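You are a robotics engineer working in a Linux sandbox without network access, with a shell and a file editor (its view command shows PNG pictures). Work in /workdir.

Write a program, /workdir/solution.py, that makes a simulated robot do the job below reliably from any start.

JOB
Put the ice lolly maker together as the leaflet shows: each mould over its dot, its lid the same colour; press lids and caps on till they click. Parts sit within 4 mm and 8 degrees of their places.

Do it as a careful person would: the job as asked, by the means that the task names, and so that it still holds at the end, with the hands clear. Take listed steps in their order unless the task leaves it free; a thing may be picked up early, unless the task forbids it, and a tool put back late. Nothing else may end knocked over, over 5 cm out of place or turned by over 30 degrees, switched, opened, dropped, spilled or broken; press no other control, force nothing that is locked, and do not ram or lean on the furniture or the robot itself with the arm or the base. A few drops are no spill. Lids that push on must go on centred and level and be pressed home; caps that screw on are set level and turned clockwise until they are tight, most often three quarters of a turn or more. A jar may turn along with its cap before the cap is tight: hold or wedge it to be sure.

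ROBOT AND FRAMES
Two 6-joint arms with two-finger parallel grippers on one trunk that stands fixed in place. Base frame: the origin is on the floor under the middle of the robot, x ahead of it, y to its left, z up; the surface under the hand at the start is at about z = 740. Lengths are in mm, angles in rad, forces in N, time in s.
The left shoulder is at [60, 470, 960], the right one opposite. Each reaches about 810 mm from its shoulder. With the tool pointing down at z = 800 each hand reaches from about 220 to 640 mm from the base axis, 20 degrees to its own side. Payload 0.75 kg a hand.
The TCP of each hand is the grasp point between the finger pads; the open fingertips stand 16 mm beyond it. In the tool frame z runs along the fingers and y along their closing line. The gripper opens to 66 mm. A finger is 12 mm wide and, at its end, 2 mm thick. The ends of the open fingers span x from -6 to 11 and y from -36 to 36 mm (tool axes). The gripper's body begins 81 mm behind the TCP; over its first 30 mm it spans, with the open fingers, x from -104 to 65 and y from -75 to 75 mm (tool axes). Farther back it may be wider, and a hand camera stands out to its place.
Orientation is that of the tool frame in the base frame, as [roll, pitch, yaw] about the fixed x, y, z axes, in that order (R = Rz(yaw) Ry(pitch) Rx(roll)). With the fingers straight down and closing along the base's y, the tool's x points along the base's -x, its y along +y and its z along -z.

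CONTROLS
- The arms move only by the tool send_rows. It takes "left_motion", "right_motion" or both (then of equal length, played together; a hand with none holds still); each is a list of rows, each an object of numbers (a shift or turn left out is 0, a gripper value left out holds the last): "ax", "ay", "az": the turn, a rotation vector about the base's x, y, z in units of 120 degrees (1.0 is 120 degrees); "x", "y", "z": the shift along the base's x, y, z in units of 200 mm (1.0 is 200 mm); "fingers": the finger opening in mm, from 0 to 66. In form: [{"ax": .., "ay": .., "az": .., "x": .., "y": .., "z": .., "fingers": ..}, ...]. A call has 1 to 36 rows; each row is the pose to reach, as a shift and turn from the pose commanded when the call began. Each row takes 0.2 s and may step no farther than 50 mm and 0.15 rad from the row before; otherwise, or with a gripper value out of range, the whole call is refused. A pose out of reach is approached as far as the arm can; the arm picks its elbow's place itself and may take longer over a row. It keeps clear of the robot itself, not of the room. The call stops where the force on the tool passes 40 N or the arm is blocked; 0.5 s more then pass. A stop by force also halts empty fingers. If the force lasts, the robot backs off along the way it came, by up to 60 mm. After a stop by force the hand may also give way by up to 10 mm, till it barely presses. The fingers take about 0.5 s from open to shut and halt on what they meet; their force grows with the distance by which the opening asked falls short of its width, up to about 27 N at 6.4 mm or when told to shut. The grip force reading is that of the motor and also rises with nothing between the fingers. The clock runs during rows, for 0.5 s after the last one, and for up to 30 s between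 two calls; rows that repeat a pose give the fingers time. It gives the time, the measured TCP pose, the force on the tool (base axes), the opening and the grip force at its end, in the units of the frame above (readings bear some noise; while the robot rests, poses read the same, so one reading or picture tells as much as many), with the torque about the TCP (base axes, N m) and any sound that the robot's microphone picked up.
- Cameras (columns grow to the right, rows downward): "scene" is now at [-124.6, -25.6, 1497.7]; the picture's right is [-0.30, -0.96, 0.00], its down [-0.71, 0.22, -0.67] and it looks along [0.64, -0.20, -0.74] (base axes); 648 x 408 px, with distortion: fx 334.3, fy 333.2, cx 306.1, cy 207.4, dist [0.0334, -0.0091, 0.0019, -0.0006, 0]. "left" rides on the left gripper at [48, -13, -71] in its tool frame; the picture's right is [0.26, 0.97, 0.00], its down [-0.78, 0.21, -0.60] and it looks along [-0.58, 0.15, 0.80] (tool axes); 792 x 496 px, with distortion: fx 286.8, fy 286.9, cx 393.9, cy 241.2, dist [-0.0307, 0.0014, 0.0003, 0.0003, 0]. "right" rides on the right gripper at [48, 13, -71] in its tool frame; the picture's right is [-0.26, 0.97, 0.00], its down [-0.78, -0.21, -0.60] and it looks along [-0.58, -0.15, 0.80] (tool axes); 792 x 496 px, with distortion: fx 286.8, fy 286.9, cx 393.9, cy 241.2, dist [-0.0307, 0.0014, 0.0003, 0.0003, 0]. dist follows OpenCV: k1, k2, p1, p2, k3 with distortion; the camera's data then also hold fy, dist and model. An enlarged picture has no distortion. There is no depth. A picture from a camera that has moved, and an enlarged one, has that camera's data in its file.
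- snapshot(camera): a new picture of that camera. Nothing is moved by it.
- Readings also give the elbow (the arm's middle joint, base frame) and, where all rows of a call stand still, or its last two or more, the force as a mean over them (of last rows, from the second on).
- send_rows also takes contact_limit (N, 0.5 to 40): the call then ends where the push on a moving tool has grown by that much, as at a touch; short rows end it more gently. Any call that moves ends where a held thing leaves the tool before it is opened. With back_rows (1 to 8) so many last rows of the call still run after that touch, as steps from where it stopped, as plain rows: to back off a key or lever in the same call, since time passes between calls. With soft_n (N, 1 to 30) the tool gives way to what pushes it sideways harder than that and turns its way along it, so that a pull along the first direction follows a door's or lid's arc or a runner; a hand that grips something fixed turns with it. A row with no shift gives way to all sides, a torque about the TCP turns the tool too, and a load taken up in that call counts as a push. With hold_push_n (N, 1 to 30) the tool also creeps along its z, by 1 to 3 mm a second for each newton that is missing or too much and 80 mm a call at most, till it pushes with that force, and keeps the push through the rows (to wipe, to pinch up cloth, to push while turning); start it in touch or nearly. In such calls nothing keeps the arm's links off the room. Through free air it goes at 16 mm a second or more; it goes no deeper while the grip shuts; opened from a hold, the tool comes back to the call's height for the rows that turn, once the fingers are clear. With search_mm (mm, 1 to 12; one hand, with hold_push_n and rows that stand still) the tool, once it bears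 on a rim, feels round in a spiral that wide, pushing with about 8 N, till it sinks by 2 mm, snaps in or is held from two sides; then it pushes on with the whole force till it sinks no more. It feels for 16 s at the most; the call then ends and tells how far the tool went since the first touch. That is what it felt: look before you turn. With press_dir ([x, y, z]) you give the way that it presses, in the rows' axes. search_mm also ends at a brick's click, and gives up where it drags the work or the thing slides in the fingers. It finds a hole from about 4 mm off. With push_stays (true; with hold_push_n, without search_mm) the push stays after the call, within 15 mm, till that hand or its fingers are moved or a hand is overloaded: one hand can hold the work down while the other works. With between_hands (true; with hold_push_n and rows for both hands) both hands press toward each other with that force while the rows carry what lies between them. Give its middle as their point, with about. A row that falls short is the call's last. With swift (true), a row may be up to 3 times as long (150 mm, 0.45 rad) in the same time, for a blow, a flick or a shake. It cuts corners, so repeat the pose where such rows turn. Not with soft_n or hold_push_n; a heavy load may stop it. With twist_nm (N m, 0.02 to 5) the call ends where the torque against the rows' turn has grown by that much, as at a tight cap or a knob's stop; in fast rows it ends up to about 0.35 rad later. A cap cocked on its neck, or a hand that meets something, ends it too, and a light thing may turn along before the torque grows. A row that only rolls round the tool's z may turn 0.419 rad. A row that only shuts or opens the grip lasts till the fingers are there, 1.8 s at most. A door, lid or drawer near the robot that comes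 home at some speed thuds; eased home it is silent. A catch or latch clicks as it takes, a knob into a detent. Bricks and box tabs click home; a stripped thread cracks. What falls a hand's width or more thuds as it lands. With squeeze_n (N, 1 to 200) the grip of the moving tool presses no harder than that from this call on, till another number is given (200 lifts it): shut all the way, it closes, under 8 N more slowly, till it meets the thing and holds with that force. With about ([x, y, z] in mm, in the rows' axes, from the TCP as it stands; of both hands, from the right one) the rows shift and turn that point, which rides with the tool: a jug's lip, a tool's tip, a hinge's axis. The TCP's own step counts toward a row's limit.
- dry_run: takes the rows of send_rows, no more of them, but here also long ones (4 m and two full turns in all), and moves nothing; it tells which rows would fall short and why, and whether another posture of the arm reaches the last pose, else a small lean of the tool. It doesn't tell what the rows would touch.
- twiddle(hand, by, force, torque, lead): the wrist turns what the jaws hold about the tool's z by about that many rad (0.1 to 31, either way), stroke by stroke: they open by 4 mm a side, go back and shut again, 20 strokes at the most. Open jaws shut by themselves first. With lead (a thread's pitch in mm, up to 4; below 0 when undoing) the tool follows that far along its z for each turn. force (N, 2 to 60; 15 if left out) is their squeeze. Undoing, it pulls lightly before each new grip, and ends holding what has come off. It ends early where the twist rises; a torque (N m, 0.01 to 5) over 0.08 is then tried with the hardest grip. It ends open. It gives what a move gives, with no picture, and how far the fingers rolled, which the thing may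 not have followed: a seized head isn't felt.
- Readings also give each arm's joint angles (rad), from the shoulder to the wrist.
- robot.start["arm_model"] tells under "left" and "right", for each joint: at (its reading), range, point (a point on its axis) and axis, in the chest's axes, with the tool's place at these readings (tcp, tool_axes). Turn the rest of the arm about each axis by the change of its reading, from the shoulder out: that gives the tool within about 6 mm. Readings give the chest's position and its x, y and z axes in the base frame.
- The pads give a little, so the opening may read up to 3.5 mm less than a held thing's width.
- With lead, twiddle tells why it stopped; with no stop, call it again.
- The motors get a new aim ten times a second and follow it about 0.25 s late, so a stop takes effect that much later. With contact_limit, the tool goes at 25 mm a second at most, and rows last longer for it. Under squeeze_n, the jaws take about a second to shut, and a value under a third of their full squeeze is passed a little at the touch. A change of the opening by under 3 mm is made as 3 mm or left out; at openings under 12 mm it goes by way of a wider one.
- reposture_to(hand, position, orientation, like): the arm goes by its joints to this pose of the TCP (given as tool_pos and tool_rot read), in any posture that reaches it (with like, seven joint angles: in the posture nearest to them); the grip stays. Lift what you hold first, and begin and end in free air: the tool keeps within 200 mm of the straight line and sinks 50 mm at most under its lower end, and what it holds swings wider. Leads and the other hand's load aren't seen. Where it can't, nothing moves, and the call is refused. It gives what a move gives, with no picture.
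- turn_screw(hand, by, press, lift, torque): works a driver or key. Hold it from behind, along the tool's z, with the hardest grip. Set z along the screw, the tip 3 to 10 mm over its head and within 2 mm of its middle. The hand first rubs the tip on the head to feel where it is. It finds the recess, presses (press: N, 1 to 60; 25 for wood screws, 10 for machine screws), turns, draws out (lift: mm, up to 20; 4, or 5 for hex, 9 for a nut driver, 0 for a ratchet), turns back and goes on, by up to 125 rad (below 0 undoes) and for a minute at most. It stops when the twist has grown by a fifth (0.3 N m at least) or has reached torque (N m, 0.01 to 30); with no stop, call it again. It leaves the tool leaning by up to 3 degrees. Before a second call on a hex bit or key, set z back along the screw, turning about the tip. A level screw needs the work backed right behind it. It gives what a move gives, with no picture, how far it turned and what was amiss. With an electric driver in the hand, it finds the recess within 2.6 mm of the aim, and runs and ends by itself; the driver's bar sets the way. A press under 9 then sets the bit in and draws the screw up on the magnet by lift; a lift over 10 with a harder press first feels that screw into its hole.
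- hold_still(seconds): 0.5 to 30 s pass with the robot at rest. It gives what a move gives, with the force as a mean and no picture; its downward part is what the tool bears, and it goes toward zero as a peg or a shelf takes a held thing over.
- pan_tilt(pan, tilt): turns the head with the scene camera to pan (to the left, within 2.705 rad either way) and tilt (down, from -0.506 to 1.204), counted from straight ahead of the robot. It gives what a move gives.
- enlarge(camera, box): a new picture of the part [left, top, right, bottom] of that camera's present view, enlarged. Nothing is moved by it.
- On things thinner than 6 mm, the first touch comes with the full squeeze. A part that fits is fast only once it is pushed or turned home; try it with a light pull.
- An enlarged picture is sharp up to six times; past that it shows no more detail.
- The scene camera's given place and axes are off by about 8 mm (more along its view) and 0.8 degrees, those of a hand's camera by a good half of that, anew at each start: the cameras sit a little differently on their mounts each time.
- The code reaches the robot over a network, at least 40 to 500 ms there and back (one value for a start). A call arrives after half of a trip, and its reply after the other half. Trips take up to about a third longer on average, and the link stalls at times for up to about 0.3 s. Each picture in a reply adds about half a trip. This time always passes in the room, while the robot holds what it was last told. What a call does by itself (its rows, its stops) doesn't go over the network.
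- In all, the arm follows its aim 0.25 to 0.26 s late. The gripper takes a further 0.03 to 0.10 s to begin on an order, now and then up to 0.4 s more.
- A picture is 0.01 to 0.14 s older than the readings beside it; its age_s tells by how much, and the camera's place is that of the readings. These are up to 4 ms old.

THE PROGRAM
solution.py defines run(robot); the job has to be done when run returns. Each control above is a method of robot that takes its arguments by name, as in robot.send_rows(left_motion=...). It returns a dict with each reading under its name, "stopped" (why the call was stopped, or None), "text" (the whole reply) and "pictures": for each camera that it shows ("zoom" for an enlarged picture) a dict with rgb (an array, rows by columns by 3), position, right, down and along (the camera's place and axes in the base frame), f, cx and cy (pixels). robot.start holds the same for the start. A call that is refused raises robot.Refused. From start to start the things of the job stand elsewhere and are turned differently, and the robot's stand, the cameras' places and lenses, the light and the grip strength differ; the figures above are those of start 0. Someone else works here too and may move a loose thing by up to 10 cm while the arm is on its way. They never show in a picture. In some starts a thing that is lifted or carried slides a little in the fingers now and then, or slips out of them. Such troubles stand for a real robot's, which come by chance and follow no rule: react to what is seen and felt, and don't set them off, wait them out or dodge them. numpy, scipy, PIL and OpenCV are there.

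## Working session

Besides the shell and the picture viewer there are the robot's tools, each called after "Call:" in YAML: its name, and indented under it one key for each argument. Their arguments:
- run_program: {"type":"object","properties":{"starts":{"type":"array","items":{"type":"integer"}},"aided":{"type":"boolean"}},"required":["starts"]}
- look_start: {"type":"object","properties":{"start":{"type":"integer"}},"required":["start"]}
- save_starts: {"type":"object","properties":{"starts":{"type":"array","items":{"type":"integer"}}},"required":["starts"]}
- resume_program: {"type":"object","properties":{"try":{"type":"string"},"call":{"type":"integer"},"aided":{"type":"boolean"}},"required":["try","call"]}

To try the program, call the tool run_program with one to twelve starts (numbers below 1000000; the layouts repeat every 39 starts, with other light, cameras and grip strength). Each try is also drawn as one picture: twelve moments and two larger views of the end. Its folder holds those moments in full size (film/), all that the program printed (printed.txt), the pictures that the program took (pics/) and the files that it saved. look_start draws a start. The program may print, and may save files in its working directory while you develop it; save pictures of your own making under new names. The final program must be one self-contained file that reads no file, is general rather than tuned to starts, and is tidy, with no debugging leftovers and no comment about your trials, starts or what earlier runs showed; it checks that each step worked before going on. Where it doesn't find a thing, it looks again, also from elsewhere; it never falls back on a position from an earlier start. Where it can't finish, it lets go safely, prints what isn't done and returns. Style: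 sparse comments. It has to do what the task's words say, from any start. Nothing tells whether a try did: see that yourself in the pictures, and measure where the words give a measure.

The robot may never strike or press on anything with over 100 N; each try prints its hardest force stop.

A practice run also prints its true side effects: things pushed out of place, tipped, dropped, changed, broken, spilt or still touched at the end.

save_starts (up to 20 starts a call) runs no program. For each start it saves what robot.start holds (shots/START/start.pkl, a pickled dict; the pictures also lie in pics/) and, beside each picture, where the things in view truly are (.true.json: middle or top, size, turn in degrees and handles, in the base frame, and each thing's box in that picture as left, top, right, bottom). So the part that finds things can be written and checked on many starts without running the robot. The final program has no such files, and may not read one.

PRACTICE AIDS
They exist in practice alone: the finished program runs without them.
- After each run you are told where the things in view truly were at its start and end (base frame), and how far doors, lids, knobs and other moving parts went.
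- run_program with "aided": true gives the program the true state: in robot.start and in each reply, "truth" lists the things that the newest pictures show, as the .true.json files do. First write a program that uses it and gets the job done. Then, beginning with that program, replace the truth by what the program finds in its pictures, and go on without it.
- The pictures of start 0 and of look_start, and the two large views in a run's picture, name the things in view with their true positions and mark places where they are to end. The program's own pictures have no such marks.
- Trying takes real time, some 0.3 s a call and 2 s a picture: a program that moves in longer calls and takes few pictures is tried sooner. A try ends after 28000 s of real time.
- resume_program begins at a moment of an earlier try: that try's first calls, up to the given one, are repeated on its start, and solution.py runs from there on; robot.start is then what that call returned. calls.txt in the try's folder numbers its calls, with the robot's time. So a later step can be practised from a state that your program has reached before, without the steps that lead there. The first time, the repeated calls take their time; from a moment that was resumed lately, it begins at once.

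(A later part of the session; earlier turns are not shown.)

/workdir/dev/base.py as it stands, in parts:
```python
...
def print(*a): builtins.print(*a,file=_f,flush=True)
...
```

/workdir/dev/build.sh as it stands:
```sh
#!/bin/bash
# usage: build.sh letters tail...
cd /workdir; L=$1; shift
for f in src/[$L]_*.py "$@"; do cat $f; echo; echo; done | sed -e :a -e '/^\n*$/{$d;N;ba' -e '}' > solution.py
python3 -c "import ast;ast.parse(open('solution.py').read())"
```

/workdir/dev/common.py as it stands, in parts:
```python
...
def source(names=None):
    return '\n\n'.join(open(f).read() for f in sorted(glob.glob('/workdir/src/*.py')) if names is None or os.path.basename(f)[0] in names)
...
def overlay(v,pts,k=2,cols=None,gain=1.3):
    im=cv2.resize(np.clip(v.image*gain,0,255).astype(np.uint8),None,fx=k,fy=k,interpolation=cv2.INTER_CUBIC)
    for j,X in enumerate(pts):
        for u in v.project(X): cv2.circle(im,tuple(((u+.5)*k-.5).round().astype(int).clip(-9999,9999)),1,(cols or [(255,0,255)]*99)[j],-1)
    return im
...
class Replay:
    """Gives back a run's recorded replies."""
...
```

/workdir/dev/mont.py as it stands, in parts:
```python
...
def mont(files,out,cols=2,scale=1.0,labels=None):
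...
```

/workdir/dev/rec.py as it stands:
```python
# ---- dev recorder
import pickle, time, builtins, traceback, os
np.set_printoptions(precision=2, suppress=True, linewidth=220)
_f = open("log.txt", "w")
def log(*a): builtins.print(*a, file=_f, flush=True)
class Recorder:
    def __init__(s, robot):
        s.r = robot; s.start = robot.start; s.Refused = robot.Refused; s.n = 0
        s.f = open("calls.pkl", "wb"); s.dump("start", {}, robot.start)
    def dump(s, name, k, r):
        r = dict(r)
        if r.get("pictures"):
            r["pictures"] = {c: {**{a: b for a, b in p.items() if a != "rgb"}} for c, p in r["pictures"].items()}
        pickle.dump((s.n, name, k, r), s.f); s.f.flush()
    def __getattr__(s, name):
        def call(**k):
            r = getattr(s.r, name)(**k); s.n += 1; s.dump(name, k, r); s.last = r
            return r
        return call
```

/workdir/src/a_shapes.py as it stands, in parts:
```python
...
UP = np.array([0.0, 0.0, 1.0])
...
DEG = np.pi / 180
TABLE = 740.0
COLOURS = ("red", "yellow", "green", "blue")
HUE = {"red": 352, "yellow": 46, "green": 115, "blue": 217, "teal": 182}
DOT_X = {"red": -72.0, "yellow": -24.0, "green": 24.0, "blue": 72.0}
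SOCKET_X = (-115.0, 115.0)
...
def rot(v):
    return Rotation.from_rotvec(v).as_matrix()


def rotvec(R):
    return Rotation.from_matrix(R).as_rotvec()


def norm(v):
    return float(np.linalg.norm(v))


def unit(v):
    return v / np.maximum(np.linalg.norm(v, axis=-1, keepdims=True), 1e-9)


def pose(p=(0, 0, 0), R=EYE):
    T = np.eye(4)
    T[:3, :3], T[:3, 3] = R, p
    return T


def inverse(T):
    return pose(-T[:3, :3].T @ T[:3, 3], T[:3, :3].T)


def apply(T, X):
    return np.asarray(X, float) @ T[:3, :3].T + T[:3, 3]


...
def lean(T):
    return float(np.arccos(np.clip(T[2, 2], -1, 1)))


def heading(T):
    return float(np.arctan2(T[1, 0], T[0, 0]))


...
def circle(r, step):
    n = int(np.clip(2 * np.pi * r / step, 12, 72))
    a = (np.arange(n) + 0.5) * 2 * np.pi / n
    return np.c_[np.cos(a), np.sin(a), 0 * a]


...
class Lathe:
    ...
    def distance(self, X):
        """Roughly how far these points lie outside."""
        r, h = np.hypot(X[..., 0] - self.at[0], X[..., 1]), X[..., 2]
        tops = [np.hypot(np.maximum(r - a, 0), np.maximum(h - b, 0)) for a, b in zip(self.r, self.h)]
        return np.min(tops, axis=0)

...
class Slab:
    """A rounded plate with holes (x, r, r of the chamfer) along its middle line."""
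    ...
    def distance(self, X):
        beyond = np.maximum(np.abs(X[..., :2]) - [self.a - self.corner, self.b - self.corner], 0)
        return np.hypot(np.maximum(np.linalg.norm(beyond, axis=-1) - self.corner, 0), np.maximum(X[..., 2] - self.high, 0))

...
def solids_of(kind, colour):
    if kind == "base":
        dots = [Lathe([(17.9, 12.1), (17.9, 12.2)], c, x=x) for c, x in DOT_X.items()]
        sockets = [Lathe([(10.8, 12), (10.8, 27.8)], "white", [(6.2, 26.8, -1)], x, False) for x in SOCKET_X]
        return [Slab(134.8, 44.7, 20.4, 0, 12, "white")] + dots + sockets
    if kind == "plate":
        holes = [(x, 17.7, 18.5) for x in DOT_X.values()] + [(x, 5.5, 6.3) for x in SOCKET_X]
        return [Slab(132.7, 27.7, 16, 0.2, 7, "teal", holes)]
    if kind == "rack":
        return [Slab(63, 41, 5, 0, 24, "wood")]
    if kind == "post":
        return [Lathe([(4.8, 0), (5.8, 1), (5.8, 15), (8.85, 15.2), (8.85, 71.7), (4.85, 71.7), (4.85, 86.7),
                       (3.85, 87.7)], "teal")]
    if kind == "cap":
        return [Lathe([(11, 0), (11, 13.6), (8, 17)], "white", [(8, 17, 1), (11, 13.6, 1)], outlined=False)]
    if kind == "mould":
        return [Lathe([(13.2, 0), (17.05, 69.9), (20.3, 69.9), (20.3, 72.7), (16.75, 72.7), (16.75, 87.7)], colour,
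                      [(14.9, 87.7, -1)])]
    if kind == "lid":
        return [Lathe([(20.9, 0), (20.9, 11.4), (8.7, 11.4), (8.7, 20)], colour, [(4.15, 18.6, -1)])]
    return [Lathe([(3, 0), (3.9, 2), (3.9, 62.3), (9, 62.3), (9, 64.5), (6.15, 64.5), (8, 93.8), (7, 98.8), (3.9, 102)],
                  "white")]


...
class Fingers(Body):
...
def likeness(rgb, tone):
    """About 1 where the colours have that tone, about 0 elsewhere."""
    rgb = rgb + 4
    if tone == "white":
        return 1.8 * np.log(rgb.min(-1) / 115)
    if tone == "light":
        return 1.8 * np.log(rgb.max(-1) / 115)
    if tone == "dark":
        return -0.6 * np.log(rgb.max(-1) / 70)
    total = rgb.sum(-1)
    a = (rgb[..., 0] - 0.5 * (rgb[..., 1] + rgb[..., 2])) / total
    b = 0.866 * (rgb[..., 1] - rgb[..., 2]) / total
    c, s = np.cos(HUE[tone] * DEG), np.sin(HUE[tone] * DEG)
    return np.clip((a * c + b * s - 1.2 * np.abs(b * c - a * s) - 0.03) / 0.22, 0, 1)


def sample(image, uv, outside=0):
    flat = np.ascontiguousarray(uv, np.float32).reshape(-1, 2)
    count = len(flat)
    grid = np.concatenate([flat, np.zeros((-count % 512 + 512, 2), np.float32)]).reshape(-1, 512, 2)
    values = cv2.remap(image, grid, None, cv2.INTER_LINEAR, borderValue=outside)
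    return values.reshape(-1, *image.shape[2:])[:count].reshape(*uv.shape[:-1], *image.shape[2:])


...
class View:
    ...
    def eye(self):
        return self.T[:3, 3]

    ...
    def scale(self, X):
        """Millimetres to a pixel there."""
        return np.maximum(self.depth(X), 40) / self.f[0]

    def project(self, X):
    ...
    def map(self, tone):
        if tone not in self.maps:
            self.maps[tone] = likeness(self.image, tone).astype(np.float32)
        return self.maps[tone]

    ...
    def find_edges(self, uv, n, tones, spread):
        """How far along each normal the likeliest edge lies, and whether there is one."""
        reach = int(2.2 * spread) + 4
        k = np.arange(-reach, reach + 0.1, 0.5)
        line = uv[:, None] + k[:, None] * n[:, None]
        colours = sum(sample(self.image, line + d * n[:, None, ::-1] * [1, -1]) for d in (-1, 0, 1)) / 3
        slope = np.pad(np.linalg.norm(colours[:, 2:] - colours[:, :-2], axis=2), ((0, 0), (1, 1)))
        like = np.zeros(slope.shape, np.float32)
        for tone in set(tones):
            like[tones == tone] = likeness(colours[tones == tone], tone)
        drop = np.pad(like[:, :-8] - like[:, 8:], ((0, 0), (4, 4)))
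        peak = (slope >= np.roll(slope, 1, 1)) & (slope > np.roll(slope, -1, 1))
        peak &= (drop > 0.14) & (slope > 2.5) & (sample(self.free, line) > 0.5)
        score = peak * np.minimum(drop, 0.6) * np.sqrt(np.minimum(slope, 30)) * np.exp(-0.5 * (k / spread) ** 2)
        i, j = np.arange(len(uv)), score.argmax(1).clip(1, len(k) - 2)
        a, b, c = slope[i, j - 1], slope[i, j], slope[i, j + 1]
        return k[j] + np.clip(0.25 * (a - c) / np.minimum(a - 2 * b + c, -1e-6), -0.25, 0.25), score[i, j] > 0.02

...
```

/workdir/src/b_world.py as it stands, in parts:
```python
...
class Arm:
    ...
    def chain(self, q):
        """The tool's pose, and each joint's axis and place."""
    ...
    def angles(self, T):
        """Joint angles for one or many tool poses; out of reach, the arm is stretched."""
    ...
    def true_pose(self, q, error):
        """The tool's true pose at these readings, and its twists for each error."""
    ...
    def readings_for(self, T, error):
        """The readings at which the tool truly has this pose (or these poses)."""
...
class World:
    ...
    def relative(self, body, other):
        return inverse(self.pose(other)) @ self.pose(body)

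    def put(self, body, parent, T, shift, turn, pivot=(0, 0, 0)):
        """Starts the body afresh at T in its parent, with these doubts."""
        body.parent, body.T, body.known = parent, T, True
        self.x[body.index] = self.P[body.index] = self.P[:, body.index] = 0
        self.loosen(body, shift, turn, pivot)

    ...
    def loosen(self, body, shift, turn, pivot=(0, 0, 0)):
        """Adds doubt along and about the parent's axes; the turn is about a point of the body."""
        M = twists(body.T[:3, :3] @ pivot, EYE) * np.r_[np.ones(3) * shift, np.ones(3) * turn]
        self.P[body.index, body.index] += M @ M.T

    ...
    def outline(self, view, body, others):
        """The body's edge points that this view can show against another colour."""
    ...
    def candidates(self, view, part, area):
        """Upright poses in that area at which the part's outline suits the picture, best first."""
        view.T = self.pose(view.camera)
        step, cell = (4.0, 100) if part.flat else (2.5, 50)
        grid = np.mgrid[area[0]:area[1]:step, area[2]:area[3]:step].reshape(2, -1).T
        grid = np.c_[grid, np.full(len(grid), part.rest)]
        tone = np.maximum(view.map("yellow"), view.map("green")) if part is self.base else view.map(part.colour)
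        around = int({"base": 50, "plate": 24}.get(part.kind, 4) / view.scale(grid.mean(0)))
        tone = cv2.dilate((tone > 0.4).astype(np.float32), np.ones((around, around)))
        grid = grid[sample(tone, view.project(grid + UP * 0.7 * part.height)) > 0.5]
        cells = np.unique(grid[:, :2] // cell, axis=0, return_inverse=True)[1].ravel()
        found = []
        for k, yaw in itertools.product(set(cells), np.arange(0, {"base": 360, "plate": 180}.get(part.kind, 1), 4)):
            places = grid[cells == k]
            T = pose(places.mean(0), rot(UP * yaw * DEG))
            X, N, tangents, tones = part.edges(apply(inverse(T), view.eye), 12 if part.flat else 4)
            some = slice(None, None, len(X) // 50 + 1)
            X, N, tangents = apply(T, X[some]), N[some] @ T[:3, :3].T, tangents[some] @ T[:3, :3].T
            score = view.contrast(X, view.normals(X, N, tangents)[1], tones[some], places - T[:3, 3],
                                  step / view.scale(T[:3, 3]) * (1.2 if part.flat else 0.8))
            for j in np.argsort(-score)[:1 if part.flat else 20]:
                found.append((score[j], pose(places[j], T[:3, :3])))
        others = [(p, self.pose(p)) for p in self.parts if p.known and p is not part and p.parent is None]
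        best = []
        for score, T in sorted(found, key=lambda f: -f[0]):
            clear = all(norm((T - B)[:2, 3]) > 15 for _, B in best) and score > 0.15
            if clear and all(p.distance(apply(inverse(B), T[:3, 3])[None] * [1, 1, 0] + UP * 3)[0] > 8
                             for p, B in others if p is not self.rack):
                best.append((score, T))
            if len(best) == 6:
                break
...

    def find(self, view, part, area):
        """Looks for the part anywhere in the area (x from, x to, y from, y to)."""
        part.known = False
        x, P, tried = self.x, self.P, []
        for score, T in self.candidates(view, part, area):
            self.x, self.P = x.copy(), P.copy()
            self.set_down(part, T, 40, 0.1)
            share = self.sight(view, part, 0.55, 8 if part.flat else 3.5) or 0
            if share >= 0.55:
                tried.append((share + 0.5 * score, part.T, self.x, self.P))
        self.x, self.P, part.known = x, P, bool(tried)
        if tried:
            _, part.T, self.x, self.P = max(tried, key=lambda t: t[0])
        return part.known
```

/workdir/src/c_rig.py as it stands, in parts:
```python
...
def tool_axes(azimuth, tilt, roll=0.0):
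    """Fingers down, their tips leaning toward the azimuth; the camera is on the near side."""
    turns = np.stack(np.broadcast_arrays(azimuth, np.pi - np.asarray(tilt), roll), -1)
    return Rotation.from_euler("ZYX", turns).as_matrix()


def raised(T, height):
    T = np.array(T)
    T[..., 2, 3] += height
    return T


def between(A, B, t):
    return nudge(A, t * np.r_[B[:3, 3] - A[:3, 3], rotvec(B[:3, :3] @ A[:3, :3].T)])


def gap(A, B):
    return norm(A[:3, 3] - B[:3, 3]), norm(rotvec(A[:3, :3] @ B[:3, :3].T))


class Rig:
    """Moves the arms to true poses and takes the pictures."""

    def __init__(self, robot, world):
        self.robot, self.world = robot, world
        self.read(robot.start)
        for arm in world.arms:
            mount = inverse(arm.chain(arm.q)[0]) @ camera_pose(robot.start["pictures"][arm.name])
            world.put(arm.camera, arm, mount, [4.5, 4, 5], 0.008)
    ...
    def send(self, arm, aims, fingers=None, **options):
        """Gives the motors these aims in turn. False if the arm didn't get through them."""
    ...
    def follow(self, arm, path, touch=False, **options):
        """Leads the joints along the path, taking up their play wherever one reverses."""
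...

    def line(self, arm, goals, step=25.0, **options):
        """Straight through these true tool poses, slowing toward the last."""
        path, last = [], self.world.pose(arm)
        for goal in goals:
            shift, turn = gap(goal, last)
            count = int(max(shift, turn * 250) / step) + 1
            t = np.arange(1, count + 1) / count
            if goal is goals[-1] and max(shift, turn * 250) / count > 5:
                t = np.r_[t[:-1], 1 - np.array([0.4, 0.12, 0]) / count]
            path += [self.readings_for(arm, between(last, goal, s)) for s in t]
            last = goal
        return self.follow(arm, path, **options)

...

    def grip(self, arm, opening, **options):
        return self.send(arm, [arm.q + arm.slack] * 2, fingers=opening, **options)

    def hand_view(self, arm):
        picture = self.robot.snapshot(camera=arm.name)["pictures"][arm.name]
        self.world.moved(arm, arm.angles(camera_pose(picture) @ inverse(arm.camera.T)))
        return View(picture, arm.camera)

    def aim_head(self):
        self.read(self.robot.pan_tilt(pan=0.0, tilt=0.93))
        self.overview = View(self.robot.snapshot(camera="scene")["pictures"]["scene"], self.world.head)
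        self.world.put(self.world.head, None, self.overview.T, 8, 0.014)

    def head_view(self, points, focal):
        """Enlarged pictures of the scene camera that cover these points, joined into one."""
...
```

```bash
cd /workdir && python3 - <<'E'
s=open('src/a_shapes.py').read()
s=s.replace('HUE = {"red": 352, "yellow": 46, "green": 115, "blue": 217, "teal": 182}','HUE = {"red": 356, "yellow": 44, "green": 122, "blue": 220, "teal": 179, "wood": 35}')
s=s.replace("return np.clip((a * c + b * s - 1.2 * np.abs(b * c - a * s) - 0.03) / 0.22, 0, 1)","return np.sqrt(np.clip((a * c + b * s - np.abs(b * c - a * s) - 0.035) / 0.25, 0, 1))")
s=s.replace('Slab(63, 41, 5, 0, 24, "wood")','Slab(61.7, 41.8, 6.4, 0, 25, "wood")')
s=s.replace('''        drop = np.pad(like[:, :-8] - like[:, 8:], ((0, 0), (4, 4)))
''','''        drop = np.pad(like[:, :-8] - like[:, 8:], ((0, 0), (4, 4)))
        drop[tones == "white"] = np.maximum(drop, -0.6 * drop)[tones == "white"]
''')
open('src/a_shapes.py','w').write(s)
s=open('src/b_world.py').read()
s=s.replace('''{"base": 360, "plate": 180}.get(part.kind, 1), 4)''','''360 if part is self.base else 1 + 179 * part.flat, 5)''')
s=s.replace('''step, cell = (4.0, 100) if part.flat''','''step, cell = (5.0, 150) if part.flat''')
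s=s.replace('''{"base": 50, "plate": 24}.get(part.kind, 4)''','''{"base": 40, "plate": 24, "rack": 24}.get(part.kind, 4)''')
s=s.replace("tone = cv2.dilate((tone > 0.4).astype(np.float32), np.ones((around, around)))","tone = cv2.dilate((tone > 0.3).astype(np.float32), np.ones((around, around)))")
i=s.index("        others = [(p, self.pose(p)) for p in self.parts if p.known and p is not part and p.parent is None]");j=s.index("    def find(self")
s=s[:i]+'''        others = [(p, inverse(self.pose(p))) for p in self.parts if p.known and p.colour == part.colour]
        best = []
        for score, T in sorted(found, key=lambda f: -f[0]):
            if score < 0.25 or len(best) == 5:
                break
            line = T[:3, 3] + UP * part.height / 2 + np.outer(np.arange(0, 200, 4), unit(view.eye - T[:3, 3]))
            taken = any(p.distance(apply(back, line)).min() < 1 for p, back in others)
            if not taken and all(norm((T - B)[:2, 3]) > 15 for _, B in best):
                best.append((score, T))
        return best

'''+s[j:]
s=s.replace("tried.append((share + 0.5 * score,","tried.append((share + score,").replace("8 if part.flat else 3.5","10 if part.flat else 3.5")
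open('src/b_world.py','w').write(s)
E
cat > src/d_plan.py <<'E'
# ---------------------------------------------------------------- choosing grips

# Width between the fingers, and how far they open beyond it.
WIDTH = {"post": 18.0, "cap": 22.0, "mould": 33.6, "lid": 42.0, "stick": 15.5, "plate": 56.0}
ROOM = {"post": 14.0, "cap": 14.0, "mould": 14.0, "lid": 12.0, "stick": 14.0, "plate": 10.0}
# Height in the part down to which the fingertips reach, and the lean allowed to the hand.
TIP = {"post": 50.0, "cap": 2.8, "mould": 75.3, "lid": 2.8, "stick": 82.0, "plate": -2.5}
TILT = {"post": 57, "cap": 42, "mould": 54, "lid": 42, "stick": 48, "plate": 42}
# How deep a part goes into its seat.
DEPTH = {"post": 15.0, "cap": 9.0, "mould": 70.0, "lid": 9.0, "stick": 62.0, "plate": 16.0}
AZIMUTHS = np.arange(-180, 180, 10) * DEG


def poses(p, R):
    T = np.tile(np.eye(4), (*R.shape[:-2], 1, 1))
    T[..., :3, :3], T[..., :3, 3] = R, p
    return T


TURNS = poses(0, rot(AZIMUTHS[:, None] * UP))


def hand_points(opening):
    z = np.array([16, 9, 2, -6, -15, -26, -38, -50, -62])
    x0, x1, y0, y1 = (np.interp(-z, -Fingers.SECTIONS[:, 0], Fingers.SECTIONS[:, k]) for k in range(1, 5))
    fingers = [np.c_[x, side * (opening / 2 + y), z]
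               for x in (x0, (x0 + x1) / 2, x1) for y in (y0, y1) for side in (-1, 1)]
    body = [itertools.product((-22, 22), np.linspace(-78, 78, 9), (-76, -100)),
            itertools.product((42, 65), (-25, 0, 25), (-68, -96)),
            itertools.product((-115, -70), (-21, 21), (-100, -142)),
            itertools.product((-30, 30), (-30, 30), (-130, -170, -210))]
    return np.concatenate(fingers + [list(points) for points in body])


def grips(part):
    """Poses of the tool in the part's frame, each with a cost."""
    out = []
    for tilt in np.arange(0, TILT[part.kind] + 1, 6 if part.flat else 3) * DEG:
        for roll, along in itertools.product(range(-18, 19, 6), (-96, -48, 0, 48, 96)) if part.flat else [(0, 0)]:
            R = tool_axes(0.0, tilt, roll * DEG)
            tips = np.array([along + (7 if part.kind in ("post", "stick") else 4) * np.sin(tilt), 0,
                             TIP[part.kind] + 6 * np.sin(tilt) - 28 * abs(np.sin(roll * DEG)) * 0])
            cost = (tilt / (25 * DEG)) ** 2 + (roll / 6) ** 2 + (along / 60) ** 2
            out.append((pose(tips - R @ [2.5, 0, 16], R), cost))
    return out


class Planner:
    def __init__(self, world):
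        self.world, self.back = world, 1000.0

    def clearance(self, X, skip):
        """How far these points are from the table and from the known parts."""
        room = X[..., 2] - TABLE
        for part in self.world.parts:
            if part.known and part is not skip:
                T = self.world.pose(part)
                near = np.linalg.norm(X[..., :2] - T[:2, 3], axis=-1) < part.radius + 40
                near &= X[..., 2] < T[2, 3] + part.height + 30
                room[near] = np.minimum(room[near], part.distance(apply(inverse(T), X[near])))
        return room

    def costs(self, arm, tools, part, lift):
        """What speaks against each of these tool poses; infinite where it can't be taken."""
        error = self.world.x[arm.index]
        q, above = (arm.readings_for(raised(tools, h), error) for h in (-4, lift))
        margin = np.minimum(arm.margin(q), arm.margin(above))
        cost = np.where(margin > 0, (np.maximum(0.3 - margin, 0) / 0.3) ** 2, np.inf)
        cost += 0.25 * q[:, 3] ** 2 + 0.08 * q[:, 5] ** 2 + 3 * np.maximum(0.6 - q[:, 4], 0)
        hand = hand_points(WIDTH[part.kind] + ROOM[part.kind])
        some = np.isfinite(cost)
        X = hand @ tools[some, :3, :3].transpose(0, 2, 1) + tools[some, None, :3, 3]
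        back = 16 - hand[:, 2]
        need, wish = 1.2 + 0.08 * back, 1.5 + 0.2 * np.minimum(back, 80)
        spare = ((self.clearance(X, part) - need) / wish).min(1)
        cost[some] += np.where(spare > 0, 2 * np.maximum(1 - spare, 0) ** 2, 30 - 30 * spare)
        # Leaflets stand behind the work.
        limit = np.maximum(self.back, tools[some, 0, 3] + 40)[:, None] + 0.25 * (X[..., 2] - TABLE)
        cost[some] += (np.maximum(X[..., 0] - limit + 15, 0).max(1) / 15) ** 2
        return cost

    def best_turn(self, arm, part, T, grip, lift):
        """The best tool pose for holding the part at T in this grip, and its cost."""
        turns = TURNS[[0, len(TURNS) // 2]] if part.flat else TURNS
        tools = T @ turns @ grip
        cost = self.costs(arm, tools, part, lift)
        return tools[cost.argmin()], cost.min()

    def carry(self, arm, part, start, goal, lifts):
        """The best grip for taking the part from start to goal: cost, and the tool's pose at the start."""
        best = (np.inf, None)
        for grip, cost in sorted(grips(part), key=lambda g: g[1]):
            if cost < best[0]:
                tool, first = self.best_turn(arm, part, start, grip, lifts[0])
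                if cost + first < best[0]:
                    best = min(best, (cost + first + self.best_turn(arm, part, goal, grip, lifts[1])[1], tool),
                               key=lambda b: b[0])
        return best
E
cat > src/e_job.py <<'E'
# ---------------------------------------------------------------- the job

AREA = (215, 760, -520, 400)


class Trouble(Exception):
    """A step didn't work."""


class Job:
    def __init__(self, robot):
        self.world = World()
        self.rig, self.planner = Rig(robot, self.world), Planner(self.world)

    # ---- looking

    def look(self, view, wanted=()):
        """Fits what the picture shows; gives the share found of each wanted part."""
        world, arm = self.world, view.camera.parent
        if arm and not arm.held:
            world.sight(view, arm.fingers)
        view.T = world.pose(view.camera)
        shares = {}
        for part in dict.fromkeys([world.base, *wanted, *world.parts]):
            middle = apply(world.pose(part), UP * part.height / 2)
            if part.known and (part in wanted or view.scale(middle) < 1.1 and part is not world.rack):
                shares[part] = world.sight(view, part, 0.45 if part in wanted else 0.6)
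        return shares

    def hand_look(self, arm, *wanted):
        return self.look(self.rig.hand_view(arm), wanted)

    def head_look(self, *wanted):
        points = [apply(self.world.pose(p), UP * p.height * k) for p in wanted for k in (0, 1)]
        middle = (np.min(points, 0) + np.max(points, 0)) / 2
        return self.look(self.rig.head_view([middle], 2000), wanted)

    def survey(self):
        world = self.world
        for arm in world.arms:
            self.park(arm)
        self.rig.aim_head()
        view = self.rig.head_view(list(itertools.product(AREA[:2], AREA[2:], (TABLE, TABLE + 110))), 1300)
        for _ in range(2):
            for part in world.moulds + [world.base, world.plate, world.rack] + world.lids + world.caps:
                if not part.known and world.find(view, part, AREA) and part is world.rack:
                    self.fill_rack(view)
        self.planner.back = world.pose(world.plate)[0, 3] + 60
        return view

    def fill_rack(self, view):
        world = self.world
        T = world.pose(world.rack)
        teal = [sample(view.map("teal"), view.project(apply(T, list(itertools.product([x], (-25, 25), range(35, 90, 5))))))
                for x in (-45, 45)]
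        end = 45 if teal[1].sum() > teal[0].sum() else -45
        for part, (x, y) in zip(world.posts + world.sticks, itertools.product((end, 0, -end), (-25, 25))):
            world.put(part, world.rack, pose([x, y, part.rest - TABLE]), [0.5, 0.5, 0.3], [0.015, 0.015, 0], UP * 12)
        for part in world.posts + world.sticks:
            world.sight(view, part)

    def calibrate(self, arm):
        """Looks at the base from two sides."""
        x, y = self.world.pose(self.world.base)[:2, 3]
        for azimuth, tilt, dx, dy, z in (30, 10, -100, -90, 950), (75, 25, -40, -150, 920):
            T = pose([x + dx, y + dy * arm.sign, z], tool_axes(azimuth * arm.sign * DEG, tilt * DEG))
            self.travel(arm, self.within_reach(arm, T))
            self.hand_look(arm, self.world.base)

    # ---- moving

    def within_reach(self, arm, T):
        T = T.copy()
        while self.rig.readings_for(arm, T)[2] < arm.LOW[2] - 0.06:
            T[:2, 3] += 3 * unit(arm.shoulder[:2] - T[:2, 3])
        return T

    def hanging(self, arm):
        """How far the hand and its load reach below the tool's point."""
        if not arm.held:
            return 25.0
        return max(25.0, self.world.pose(arm)[2, 3] - self.world.pose(arm.held)[2, 3] + 20 * arm.held.flat)

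    def travel(self, arm, goal, **options):
        """Up, across above everything, and down to the goal."""
        world, rig = self.world, self.rig
        tops = [world.pose(p)[2, 3] + p.height for p in world.parts if p.known and p is not arm.held]
        floor = max(tops + [TABLE + 120]) + 25 + self.hanging(arm)
        start = world.pose(arm)
        rise, fall = ([self.within_reach(arm, raised(T, h)) for h in np.linspace(0, floor - T[2, 3], 4)[1:] if h > 0]
                      for T in (start, goal))
        path = rig.straight(arm, start, rise)
        path += rig.jointwise(arm, path[-1] if path else arm.q, (fall or [goal])[-1], floor)
        path += rig.straight(arm, (fall or [goal])[-1], fall[-2::-1] + [goal])
        return rig.follow(arm, eased([arm.q] + path), **options)

    def park(self, arm):
        T = pose([260, -480 * arm.sign, 1040], tool_axes(0, 0))
        if gap(T, self.world.pose(arm))[0] > 40:
            self.travel(arm, T)

    def settle(self, arm, goal, tolerance, point=(0, 0, 0), tries=4):
        """Moves until a point of the tool is over where the goal has it."""
        for _ in range(tries):
            self.rig.line(arm, [goal])
            miss = apply(self.world.pose(arm), point) - apply(goal, point)
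            if norm(miss[:2]) < tolerance and abs(miss[2]) < 1.6 * tolerance:
                return True
        return False

    # ---- steps

    def pick(self, arm, part, tool):
        world, rig = self.world, self.rig
        self.park(world.arms[arm is world.arms[0]])
        grip = inverse(world.pose(part)) @ tool
        over = part.height - TIP[part.kind]
        self.travel(arm, self.within_reach(arm, raised(tool, over + 40)), fingers=WIDTH[part.kind] + ROOM[part.kind])
        self.hand_look(arm, part)
        rig.line(arm, [raised(self.upright(part) @ grip, over + 5)])
        self.hand_look(arm, part)
        self.settle(arm, raised(self.upright(part) @ grip, over + 2), 1.5, [0, 0, 14], 2)
        self.settle(arm, self.upright(part) @ grip, 1.2, [0, 0, 14], 3)
        self.hand_look(arm, part)
        rig.grip(arm, 0)
        self.hold(arm, part)
        self.hand_look(arm, part)
        rig.line(arm, [self.within_reach(arm, raised(world.pose(arm), 32))])

    def upright(self, part):
        T = self.world.pose(part)
        return pose(T[:3, 3], rot(UP * heading(T)))

    def hold(self, arm, part):
        """Takes the part to be between the fingers."""
        T = self.world.relative(part, arm)
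        pivot = apply(inverse(T), [2.5, 0, 12]) * [part.flat, 0, 1]
        T[1, 3] -= apply(T, pivot)[1]
        self.world.put(part, arm, T, [0.8, 0.5, 0.8], [0.03, 0.03, 0.03], pivot)
        arm.held = part

    def seat(self, part, holder, offset):
        """The pose that the part is to have."""
        world = self.world
        if part.flat:
            a, b = (apply(world.pose(post), UP * 85) for post in sorted(world.posts, key=lambda p: p.T[0, 3]))
            return pose((a + b) / 2 - UP * 13.3, rot(UP * np.arctan2(*(b - a)[1::-1])))
        mouth = apply(world.pose(holder), offset + UP * DEPTH[part.kind])
        return pose(mouth - UP * DEPTH[part.kind])

    def tool_for(self, arm, T, like):
        """The tool pose, turned like the given one, that brings the held part to T."""
        grip = inverse(self.world.relative(arm.held, arm))
        R = like[:3, :3] @ (T @ grip)[:3, :3].T
        turn = np.arctan2(R[1, 0] - R[0, 1], R[0, 0] + R[1, 1])
        return T @ pose(R=rot(UP * (np.pi * round(turn / np.pi) if arm.held.flat else turn))) @ grip
E
python3 - <<'E'
s=open('/workdir/src/c_rig.py').read()
i=s.index("    def line(self");j=s.index("    def grip(self")
s=s[:i]+'''    def straight(self, arm, start, goals, step=28.0):
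        """Joint angles along straight lines through these true tool poses."""
        path = []
        for a, b in zip([start] + goals, goals):
            shift, turn = gap(a, b)
            count = int(max(shift, turn * 250) / step) + 1
            path += [self.readings_for(arm, between(a, b, (k + 1) / count)) for k in range(count)]
        return path

    def jointwise(self, arm, start, goal, floor):
        """Joint angles from start to a true pose, with the tool no lower than the floor."""
        end = self.readings_for(arm, goal)
        path = []
        for q in np.linspace(start, end, int(norm((end - start) * [13, 13, 11, 7, 8, 7])) + 2)[1:-1]:
            T = arm.true_pose(q, self.world.x[arm.index])[0]
            q = self.readings_for(arm, raised(T, max(0.0, floor - T[2, 3])))
            path.append(np.clip(q, arm.LOW - 0.1, arm.HIGH + 0.04))
        return path + [end]

    def line(self, arm, goals, step=28.0, **options):
        return self.follow(arm, eased([arm.q] + self.straight(arm, self.world.pose(arm), goals, step)), **options)

'''+s[j:]
s=s.replace('''class Rig:''','''def eased(path):
    """The path without its start, slowing down toward its end."""
    while len(path) > 2 and norm(path[-1] - path[-2]) < 1e-4:
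        path = path[:-1]
    last = path[-1] - path[-2]
    return path[1:-1] + [path[-1] - share * last for share in ((0.4, 0.12, 0) if norm(last) > 0.02 else (0,))]


class Rig:''')
open('/workdir/src/c_rig.py','w').write(s)
E
cat > dev/trace.py <<'E'
def trace(job,rec):
    w=job.world;L=job.look
    def look(view,wanted=()):
        ref=view.camera.parent
        before={p:(inverse(w.pose(view.camera))@w.pose(p)) for p in wanted}
        s=L(view,wanted);view.T=w.pose(view.camera)
        def shift(p):
            c=UP*p.height/2;return view.T[:3,:3]@(apply(inverse(view.T)@w.pose(p),c)-apply(before[p],c))
        log(f'  [{rec.n}] look',ref.name if ref else 'head',' '.join(f'{p.name}={s.get(p) if s.get(p) is None else round(s[p],2)} d{shift(p).round(1)} lean{lean(w.pose(p))/DEG:.1f}' for p in wanted),'|',' '.join(f'{p.name[:1]}{p.kind[:2]}:{x:.1f}' for p,x in s.items() if x is not None and p not in wanted and x<.6))
        im=np.clip(view.image*1.15,0,255).astype(np.uint8)[...,::-1].copy();others=[(p,w.pose(p)) for p in w.parts if p.known]
        im=cv2.resize(im,None,fx=2,fy=2,interpolation=cv2.INTER_LINEAR)
        for p,x in s.items():
            if x is not None:
                for u in view.project(w.outline(view,p,[o for o in others if o[0] is not p])[0]): cv2.circle(im,tuple(int(c) for c in (u*2+.5).round()),1,(255,0,255) if x>=.5 else(0,255,255),-1)
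        os.makedirs('ov',exist_ok=True);cv2.imwrite(f'ov/{rec.n:04d}.jpg',im,[1,88])
        return s
    job.look=look
    S=job.settle
    def settle(arm,goal,tol,point=(0,0,0),tries=4):
        n=rec.n;ok=S(arm,goal,tol,point,tries);log(f'  [{rec.n}] settle',ok,rec.n-n,apply(w.pose(arm),point)-apply(goal,point),f'{gap(w.pose(arm),goal)[1]/DEG:.1f}deg');return ok
    job.settle=settle
    R=job.rig.read
    def read(r):
        R(r)
        extra=[l for l in r['text'].split('\n') if l and not l.startswith(('time_s','left','right_','right joints','chest','head pan'))]
        if r['stopped'] or extra: log(f'  [{rec.n}] !!',r['stopped'],extra)
    job.rig.read=read
def azt(T):
    z=T[:3,2];y=T[:3,1];return f'az{np.arctan2(-y[0],y[1])/DEG:.0f} tilt{np.arccos(np.clip(-z[2],-1,1))/DEG:.0f}'
E
cat > dev/e3.py <<'E'
def run(robot):
    robot=Recorder(robot);job=Job(robot);trace(job,robot);w=job.world;rig=job.rig
    try: go(robot,job,w,rig)
    except Exception: log(traceback.format_exc())
def go(robot,job,w,rig):
    job.survey();log([(p.name,w.pose(p)[:2,3].round()) if p.known else (p.name,None) for p in w.parts])
    for arm in w.arms: job.calibrate(arm);job.park(arm)
    steps=[(w.posts[k],w.base,np.array([SOCKET_X[k],0,13.])) for k in(0,1)]+[(w.plate,w.base,None)]+[(w.caps[k],w.posts[k],UP*78.7) for k in (0,1)]
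    steps+=[(w.moulds[k],w.plate,np.array([DOT_X[COLOURS[k]],0,-62.9])) for k in(0,1)]+[(w.lids[k],w.moulds[k],UP*78.5) for k in (0,1)]+[(w.sticks[0],w.lids[0],UP*-42.3)]
    for part,holder,off in steps:
        D=DEPTH[part.kind];goal=job.seat(part,holder,off)
        plans=[(*job.planner.carry(a,part,job.upright(part),goal,(35,D+12)),a) for a in w.arms];cost,tool,arm=min(plans,key=lambda p:p[0])
        log(part.name,arm.name,[round(p[0],1) for p in plans],azt(tool),'t',robot.last.get('time_s'))
        job.pick(arm,part,tool);log('  opening',arm.opening,'grip',rig.reply[arm.name+'_grasp_force'])
        tool,cost=job.planner.best_turn(arm,part,goal,inverse(w.relative(part,arm)),D+12);log('  place',azt(tool),round(cost,1))
        job.travel(arm,job.within_reach(arm,raised(tool,D+20)))
        w.loosen(part,1,.03,apply(inverse(part.T),[2.5,0,12]))
        hs=[holder] if not part.flat else w.posts
        job.hand_look(arm,part,*hs);job.head_look(part,*hs)
        tip=lambda:w.relative(part,arm)[:3,3]
        aim=lambda h:raised(job.tool_for(arm,job.seat(part,holder,off),tool),h)
        job.settle(arm,aim(D+6),1.0,tip(),2);job.hand_look(arm,part,*hs);job.head_look(part,*hs)
        job.settle(arm,aim(D+2.5),.6,tip(),5)
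        def state(t): log(f'  [{robot.n}]',t,'tip',apply(w.pose(arm),tip())-job.seat(part,holder,off)[:3,3],'rot',rotvec(w.pose(arm)[:3,:3]@aim(0)[:3,:3].T)/DEG,'F',arm.force,'slack',(arm.slack*1e3).round(),'open',arm.opening)
        rig.line(arm,[aim(D-4)],step=3,touch=True);state('in')
        rig.line(arm,[aim(0)],step=12,touch=True);state('down')
        q0=arm.q+arm.slack;T0=arm.chain(q0)[0]
        for d in (4,8,14,20,28,36) if part.kind in('cap','lid','post') else(4,8):
            rig.send(arm,[arm.angles(raised(T0,-d))]);state(f'push{d}')
            if arm.force[2]>28: break
        job.hand_look(arm,part,*hs)
        rig.send(arm,[arm.angles(raised(T0,2))]);state('relax')
        rig.grip(arm,WIDTH[part.kind]+ROOM[part.kind]);arm.held=None;state('open')
        if part.flat: w.put(part,w.base,pose([0,0,85]),[1,1,2],[.02,.01,.01])
        else: w.put(part,holder,pose(off),[.5,.5,2],[.025,.025,0],UP*D/2)
        rig.line(arm,[job.within_reach(arm,raised(w.pose(arm),part.height-TIP[part.kind]+15))])
        w.loosen(w.base,[2,2,0],[0,0,.01]);job.hand_look(arm,part,*hs);T=w.relative(part,part.parent);log('  result',T[:3,3],lean(T)/DEG,'base',w.pose(w.base)[:3,3],heading(w.pose(w.base))/DEG)
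    job.park(arm);job.head_look(w.base,w.plate)
    log([(t['name'],t['centre'],t['tilt']) for t in robot.last['truth']] if 'truth' in robot.last else '')
E
dev/build.sh abcde dev/rec.py dev/trace.py dev/e3.py
cat > dev/t_find.py <<'E'
from common import *
import time
exec(source('abcde'))
ims=[]
for run in sys.argv[1:]:
    r=Replay(run);job=Job(r);w=job.world;job.park=lambda a:0
    while r.C[r.n+1][1]!='pan_tilt': r.n+=1
    S=w.sight
    def sight(view,body,*a):
        s=S(view,body,*a);print('' if s is None else f'{s:.2f}',end=' ');return s
    w.sight=sight
    C=w.candidates
    def cand(v,p,a):
        t=time.time();c=C(v,p,a);print('\n',p.name,round(time.time()-t,1),[round(float(s),2) for s,T in c],end=' ');return c
    w.candidates=cand
    v=job.survey();print('\nmissing',[p.name for p in w.parts if not p.known])
    v.T=w.pose(w.head);others=[(p,w.pose(p)) for p in w.parts if p.known]
    ims.append(overlay(v,[w.outline(v,p,[o for o in others if o[0] is not p])[0] for p in w.parts if p.known],1)[100:,250:1550])
    for p,h,off in((w.posts[0],w.base,np.array([-115,0,13.])),(w.posts[0],w.base,np.array([115,0,13.])),(w.plate,w.base,None)):
        goal=job.seat(p,h,off) if off is not None else raised(w.pose(w.base),85)
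        for a in w.arms:
            t=time.time();c,T=job.planner.carry(a,p,job.upright(p),goal,(35,27));print(p.name,a.name,round(c,1),None if T is None else (np.arccos(-T[2,2])/DEG).round(),round(time.time()-t,1))
mont(ims,'v/a.png',1,.8)
E
python3 dev/t_find.py runs/007_start9 runs/007_start3
```

```text
 red mould 0.2 [0.81, 0.42, 0.36, 0.29, 0.27] 0.96 0.24 0.23 0.76 0.24 
 yellow mould 0.1 [0.76, 0.4, 0.34, 0.31, 0.28] 0.90 0.29 0.25 0.25 0.21 
 green mould 0.1 [0.88, 0.42, 0.28] 0.93 0.27 0.16 
 blue mould 0.1 [0.79, 0.41, 0.3] 0.95 0.26 0.20 
 base 4.3 [0.96, 0.41, 0.36, 0.35, 0.35] 1.00 0.26 0.16 0.10 0.11 
 plate 0.9 [0.9, 0.53, 0.49, 0.37, 0.33] 0.99 0.63 0.33 0.17 0.21 
 rack 0.8 [0.77, 0.46, 0.42, 0.37, 0.35] 0.75 0.31 0.16 0.31 0.13 1.00 1.00 0.74 0.83 0.49 0.64 
 red lid 0.1 [0.91, 0.4, 0.38, 0.33, 0.32] 1.00 0.19 0.23 0.23 0.13 
 yellow lid 0.1 [0.88, 0.37, 0.36, 0.33, 0.3] 0.98 0.24 0.68 0.19 0.00 
 green lid 0.0 [0.88, 0.37, 0.32, 0.31, 0.27] 0.98 0.30 0.26 0.10 0.19 
 blue lid 0.0 [0.84, 0.41, 0.31, 0.31, 0.28] 0.96 0.26 0.13 0.15 0.24 
 cap 0.1 [0.88, 0.86, 0.35, 0.34, 0.34] 0.81 0.97 0.39 0.25 0.25 
 cap 0.1 [0.88, 0.35, 0.35, 0.34, 0.33] 0.81 0.39 0.25 0.25 0.28 
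missing []
post left inf None 0.0
post right 3.6 33.0 0.1
post left inf None 0.0
post right 0.1 nan 0.0
plate left 2.9 19.0 0.1
plate right 3.1 19.0 0.1

 red mould 0.2 [0.82, 0.36, 0.35, 0.32, 0.29] 0.89 0.22 0.21 0.18 0.21 
 yellow mould 0.1 [0.8, 0.39, 0.36, 0.31, 0.29] 0.92 0.26 0.89 0.22 0.24 
 green mould 0.1 [0.85, 0.34, 0.29, 0.29, 0.27] 0.91 0.83 0.18 0.17 0.14 
 blue mould 0.1 [0.86, 0.48, 0.29, 0.29, 0.27] 0.90 0.26 0.19 0.67 0.22 
 base 3.8 [1.0, 0.51, 0.43, 0.42, 0.4] 0.99 0.28 0.19 0.17 0.20 
 plate 0.8 [0.9, 0.51, 0.47, 0.38, 0.38] 0.96 0.62 0.38 0.45 0.46 
 rack 0.9 [0.8, 0.45, 0.45, 0.41, 0.41] 0.75 0.09 0.36 0.19 0.13 0.91 1.00 0.57 0.82 0.69 0.78 
 red lid 0.1 [0.87, 0.48, 0.47, 0.39, 0.33] 0.98 0.46 0.60 0.41 0.20 
 yellow lid 0.1 [0.83, 0.54, 0.36, 0.34, 0.34] 0.89 0.60 0.62 0.17 0.42 
 green lid 0.0 [0.72, 0.37, 0.35, 0.31, 0.29] 0.82 0.23 0.46 0.19 0.13 
 blue lid 0.0 [0.82, 0.36, 0.3, 0.28] 1.00 0.28 0.13 0.23 
 cap 0.1 [0.84, 0.83, 0.35, 0.31, 0.27] 0.91 0.91 0.35 0.24 0.21 
 cap 0.1 [0.83, 0.35, 0.31, 0.27, 0.27] 0.91 0.29 0.21 0.28 0.22 
missing []
post left inf None 0.0
post right 1.1 21.0 0.1
post left inf None 0.0
post right 0.1 0.0 0.0
plate left inf None 0.5
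plate right 3.3 19.0 0.1/workdir/dev/t_find.py:22: RuntimeWarning: invalid value encountered in arccos
  t=time.time();c,T=job.planner.carry(a,p,job.upright(p),goal,(35,27));print(p.name,a.name,round(c,1),None if T is None else (np.arccos(-T[2,2])/DEG).round(),round(time.time()-t,1))
```

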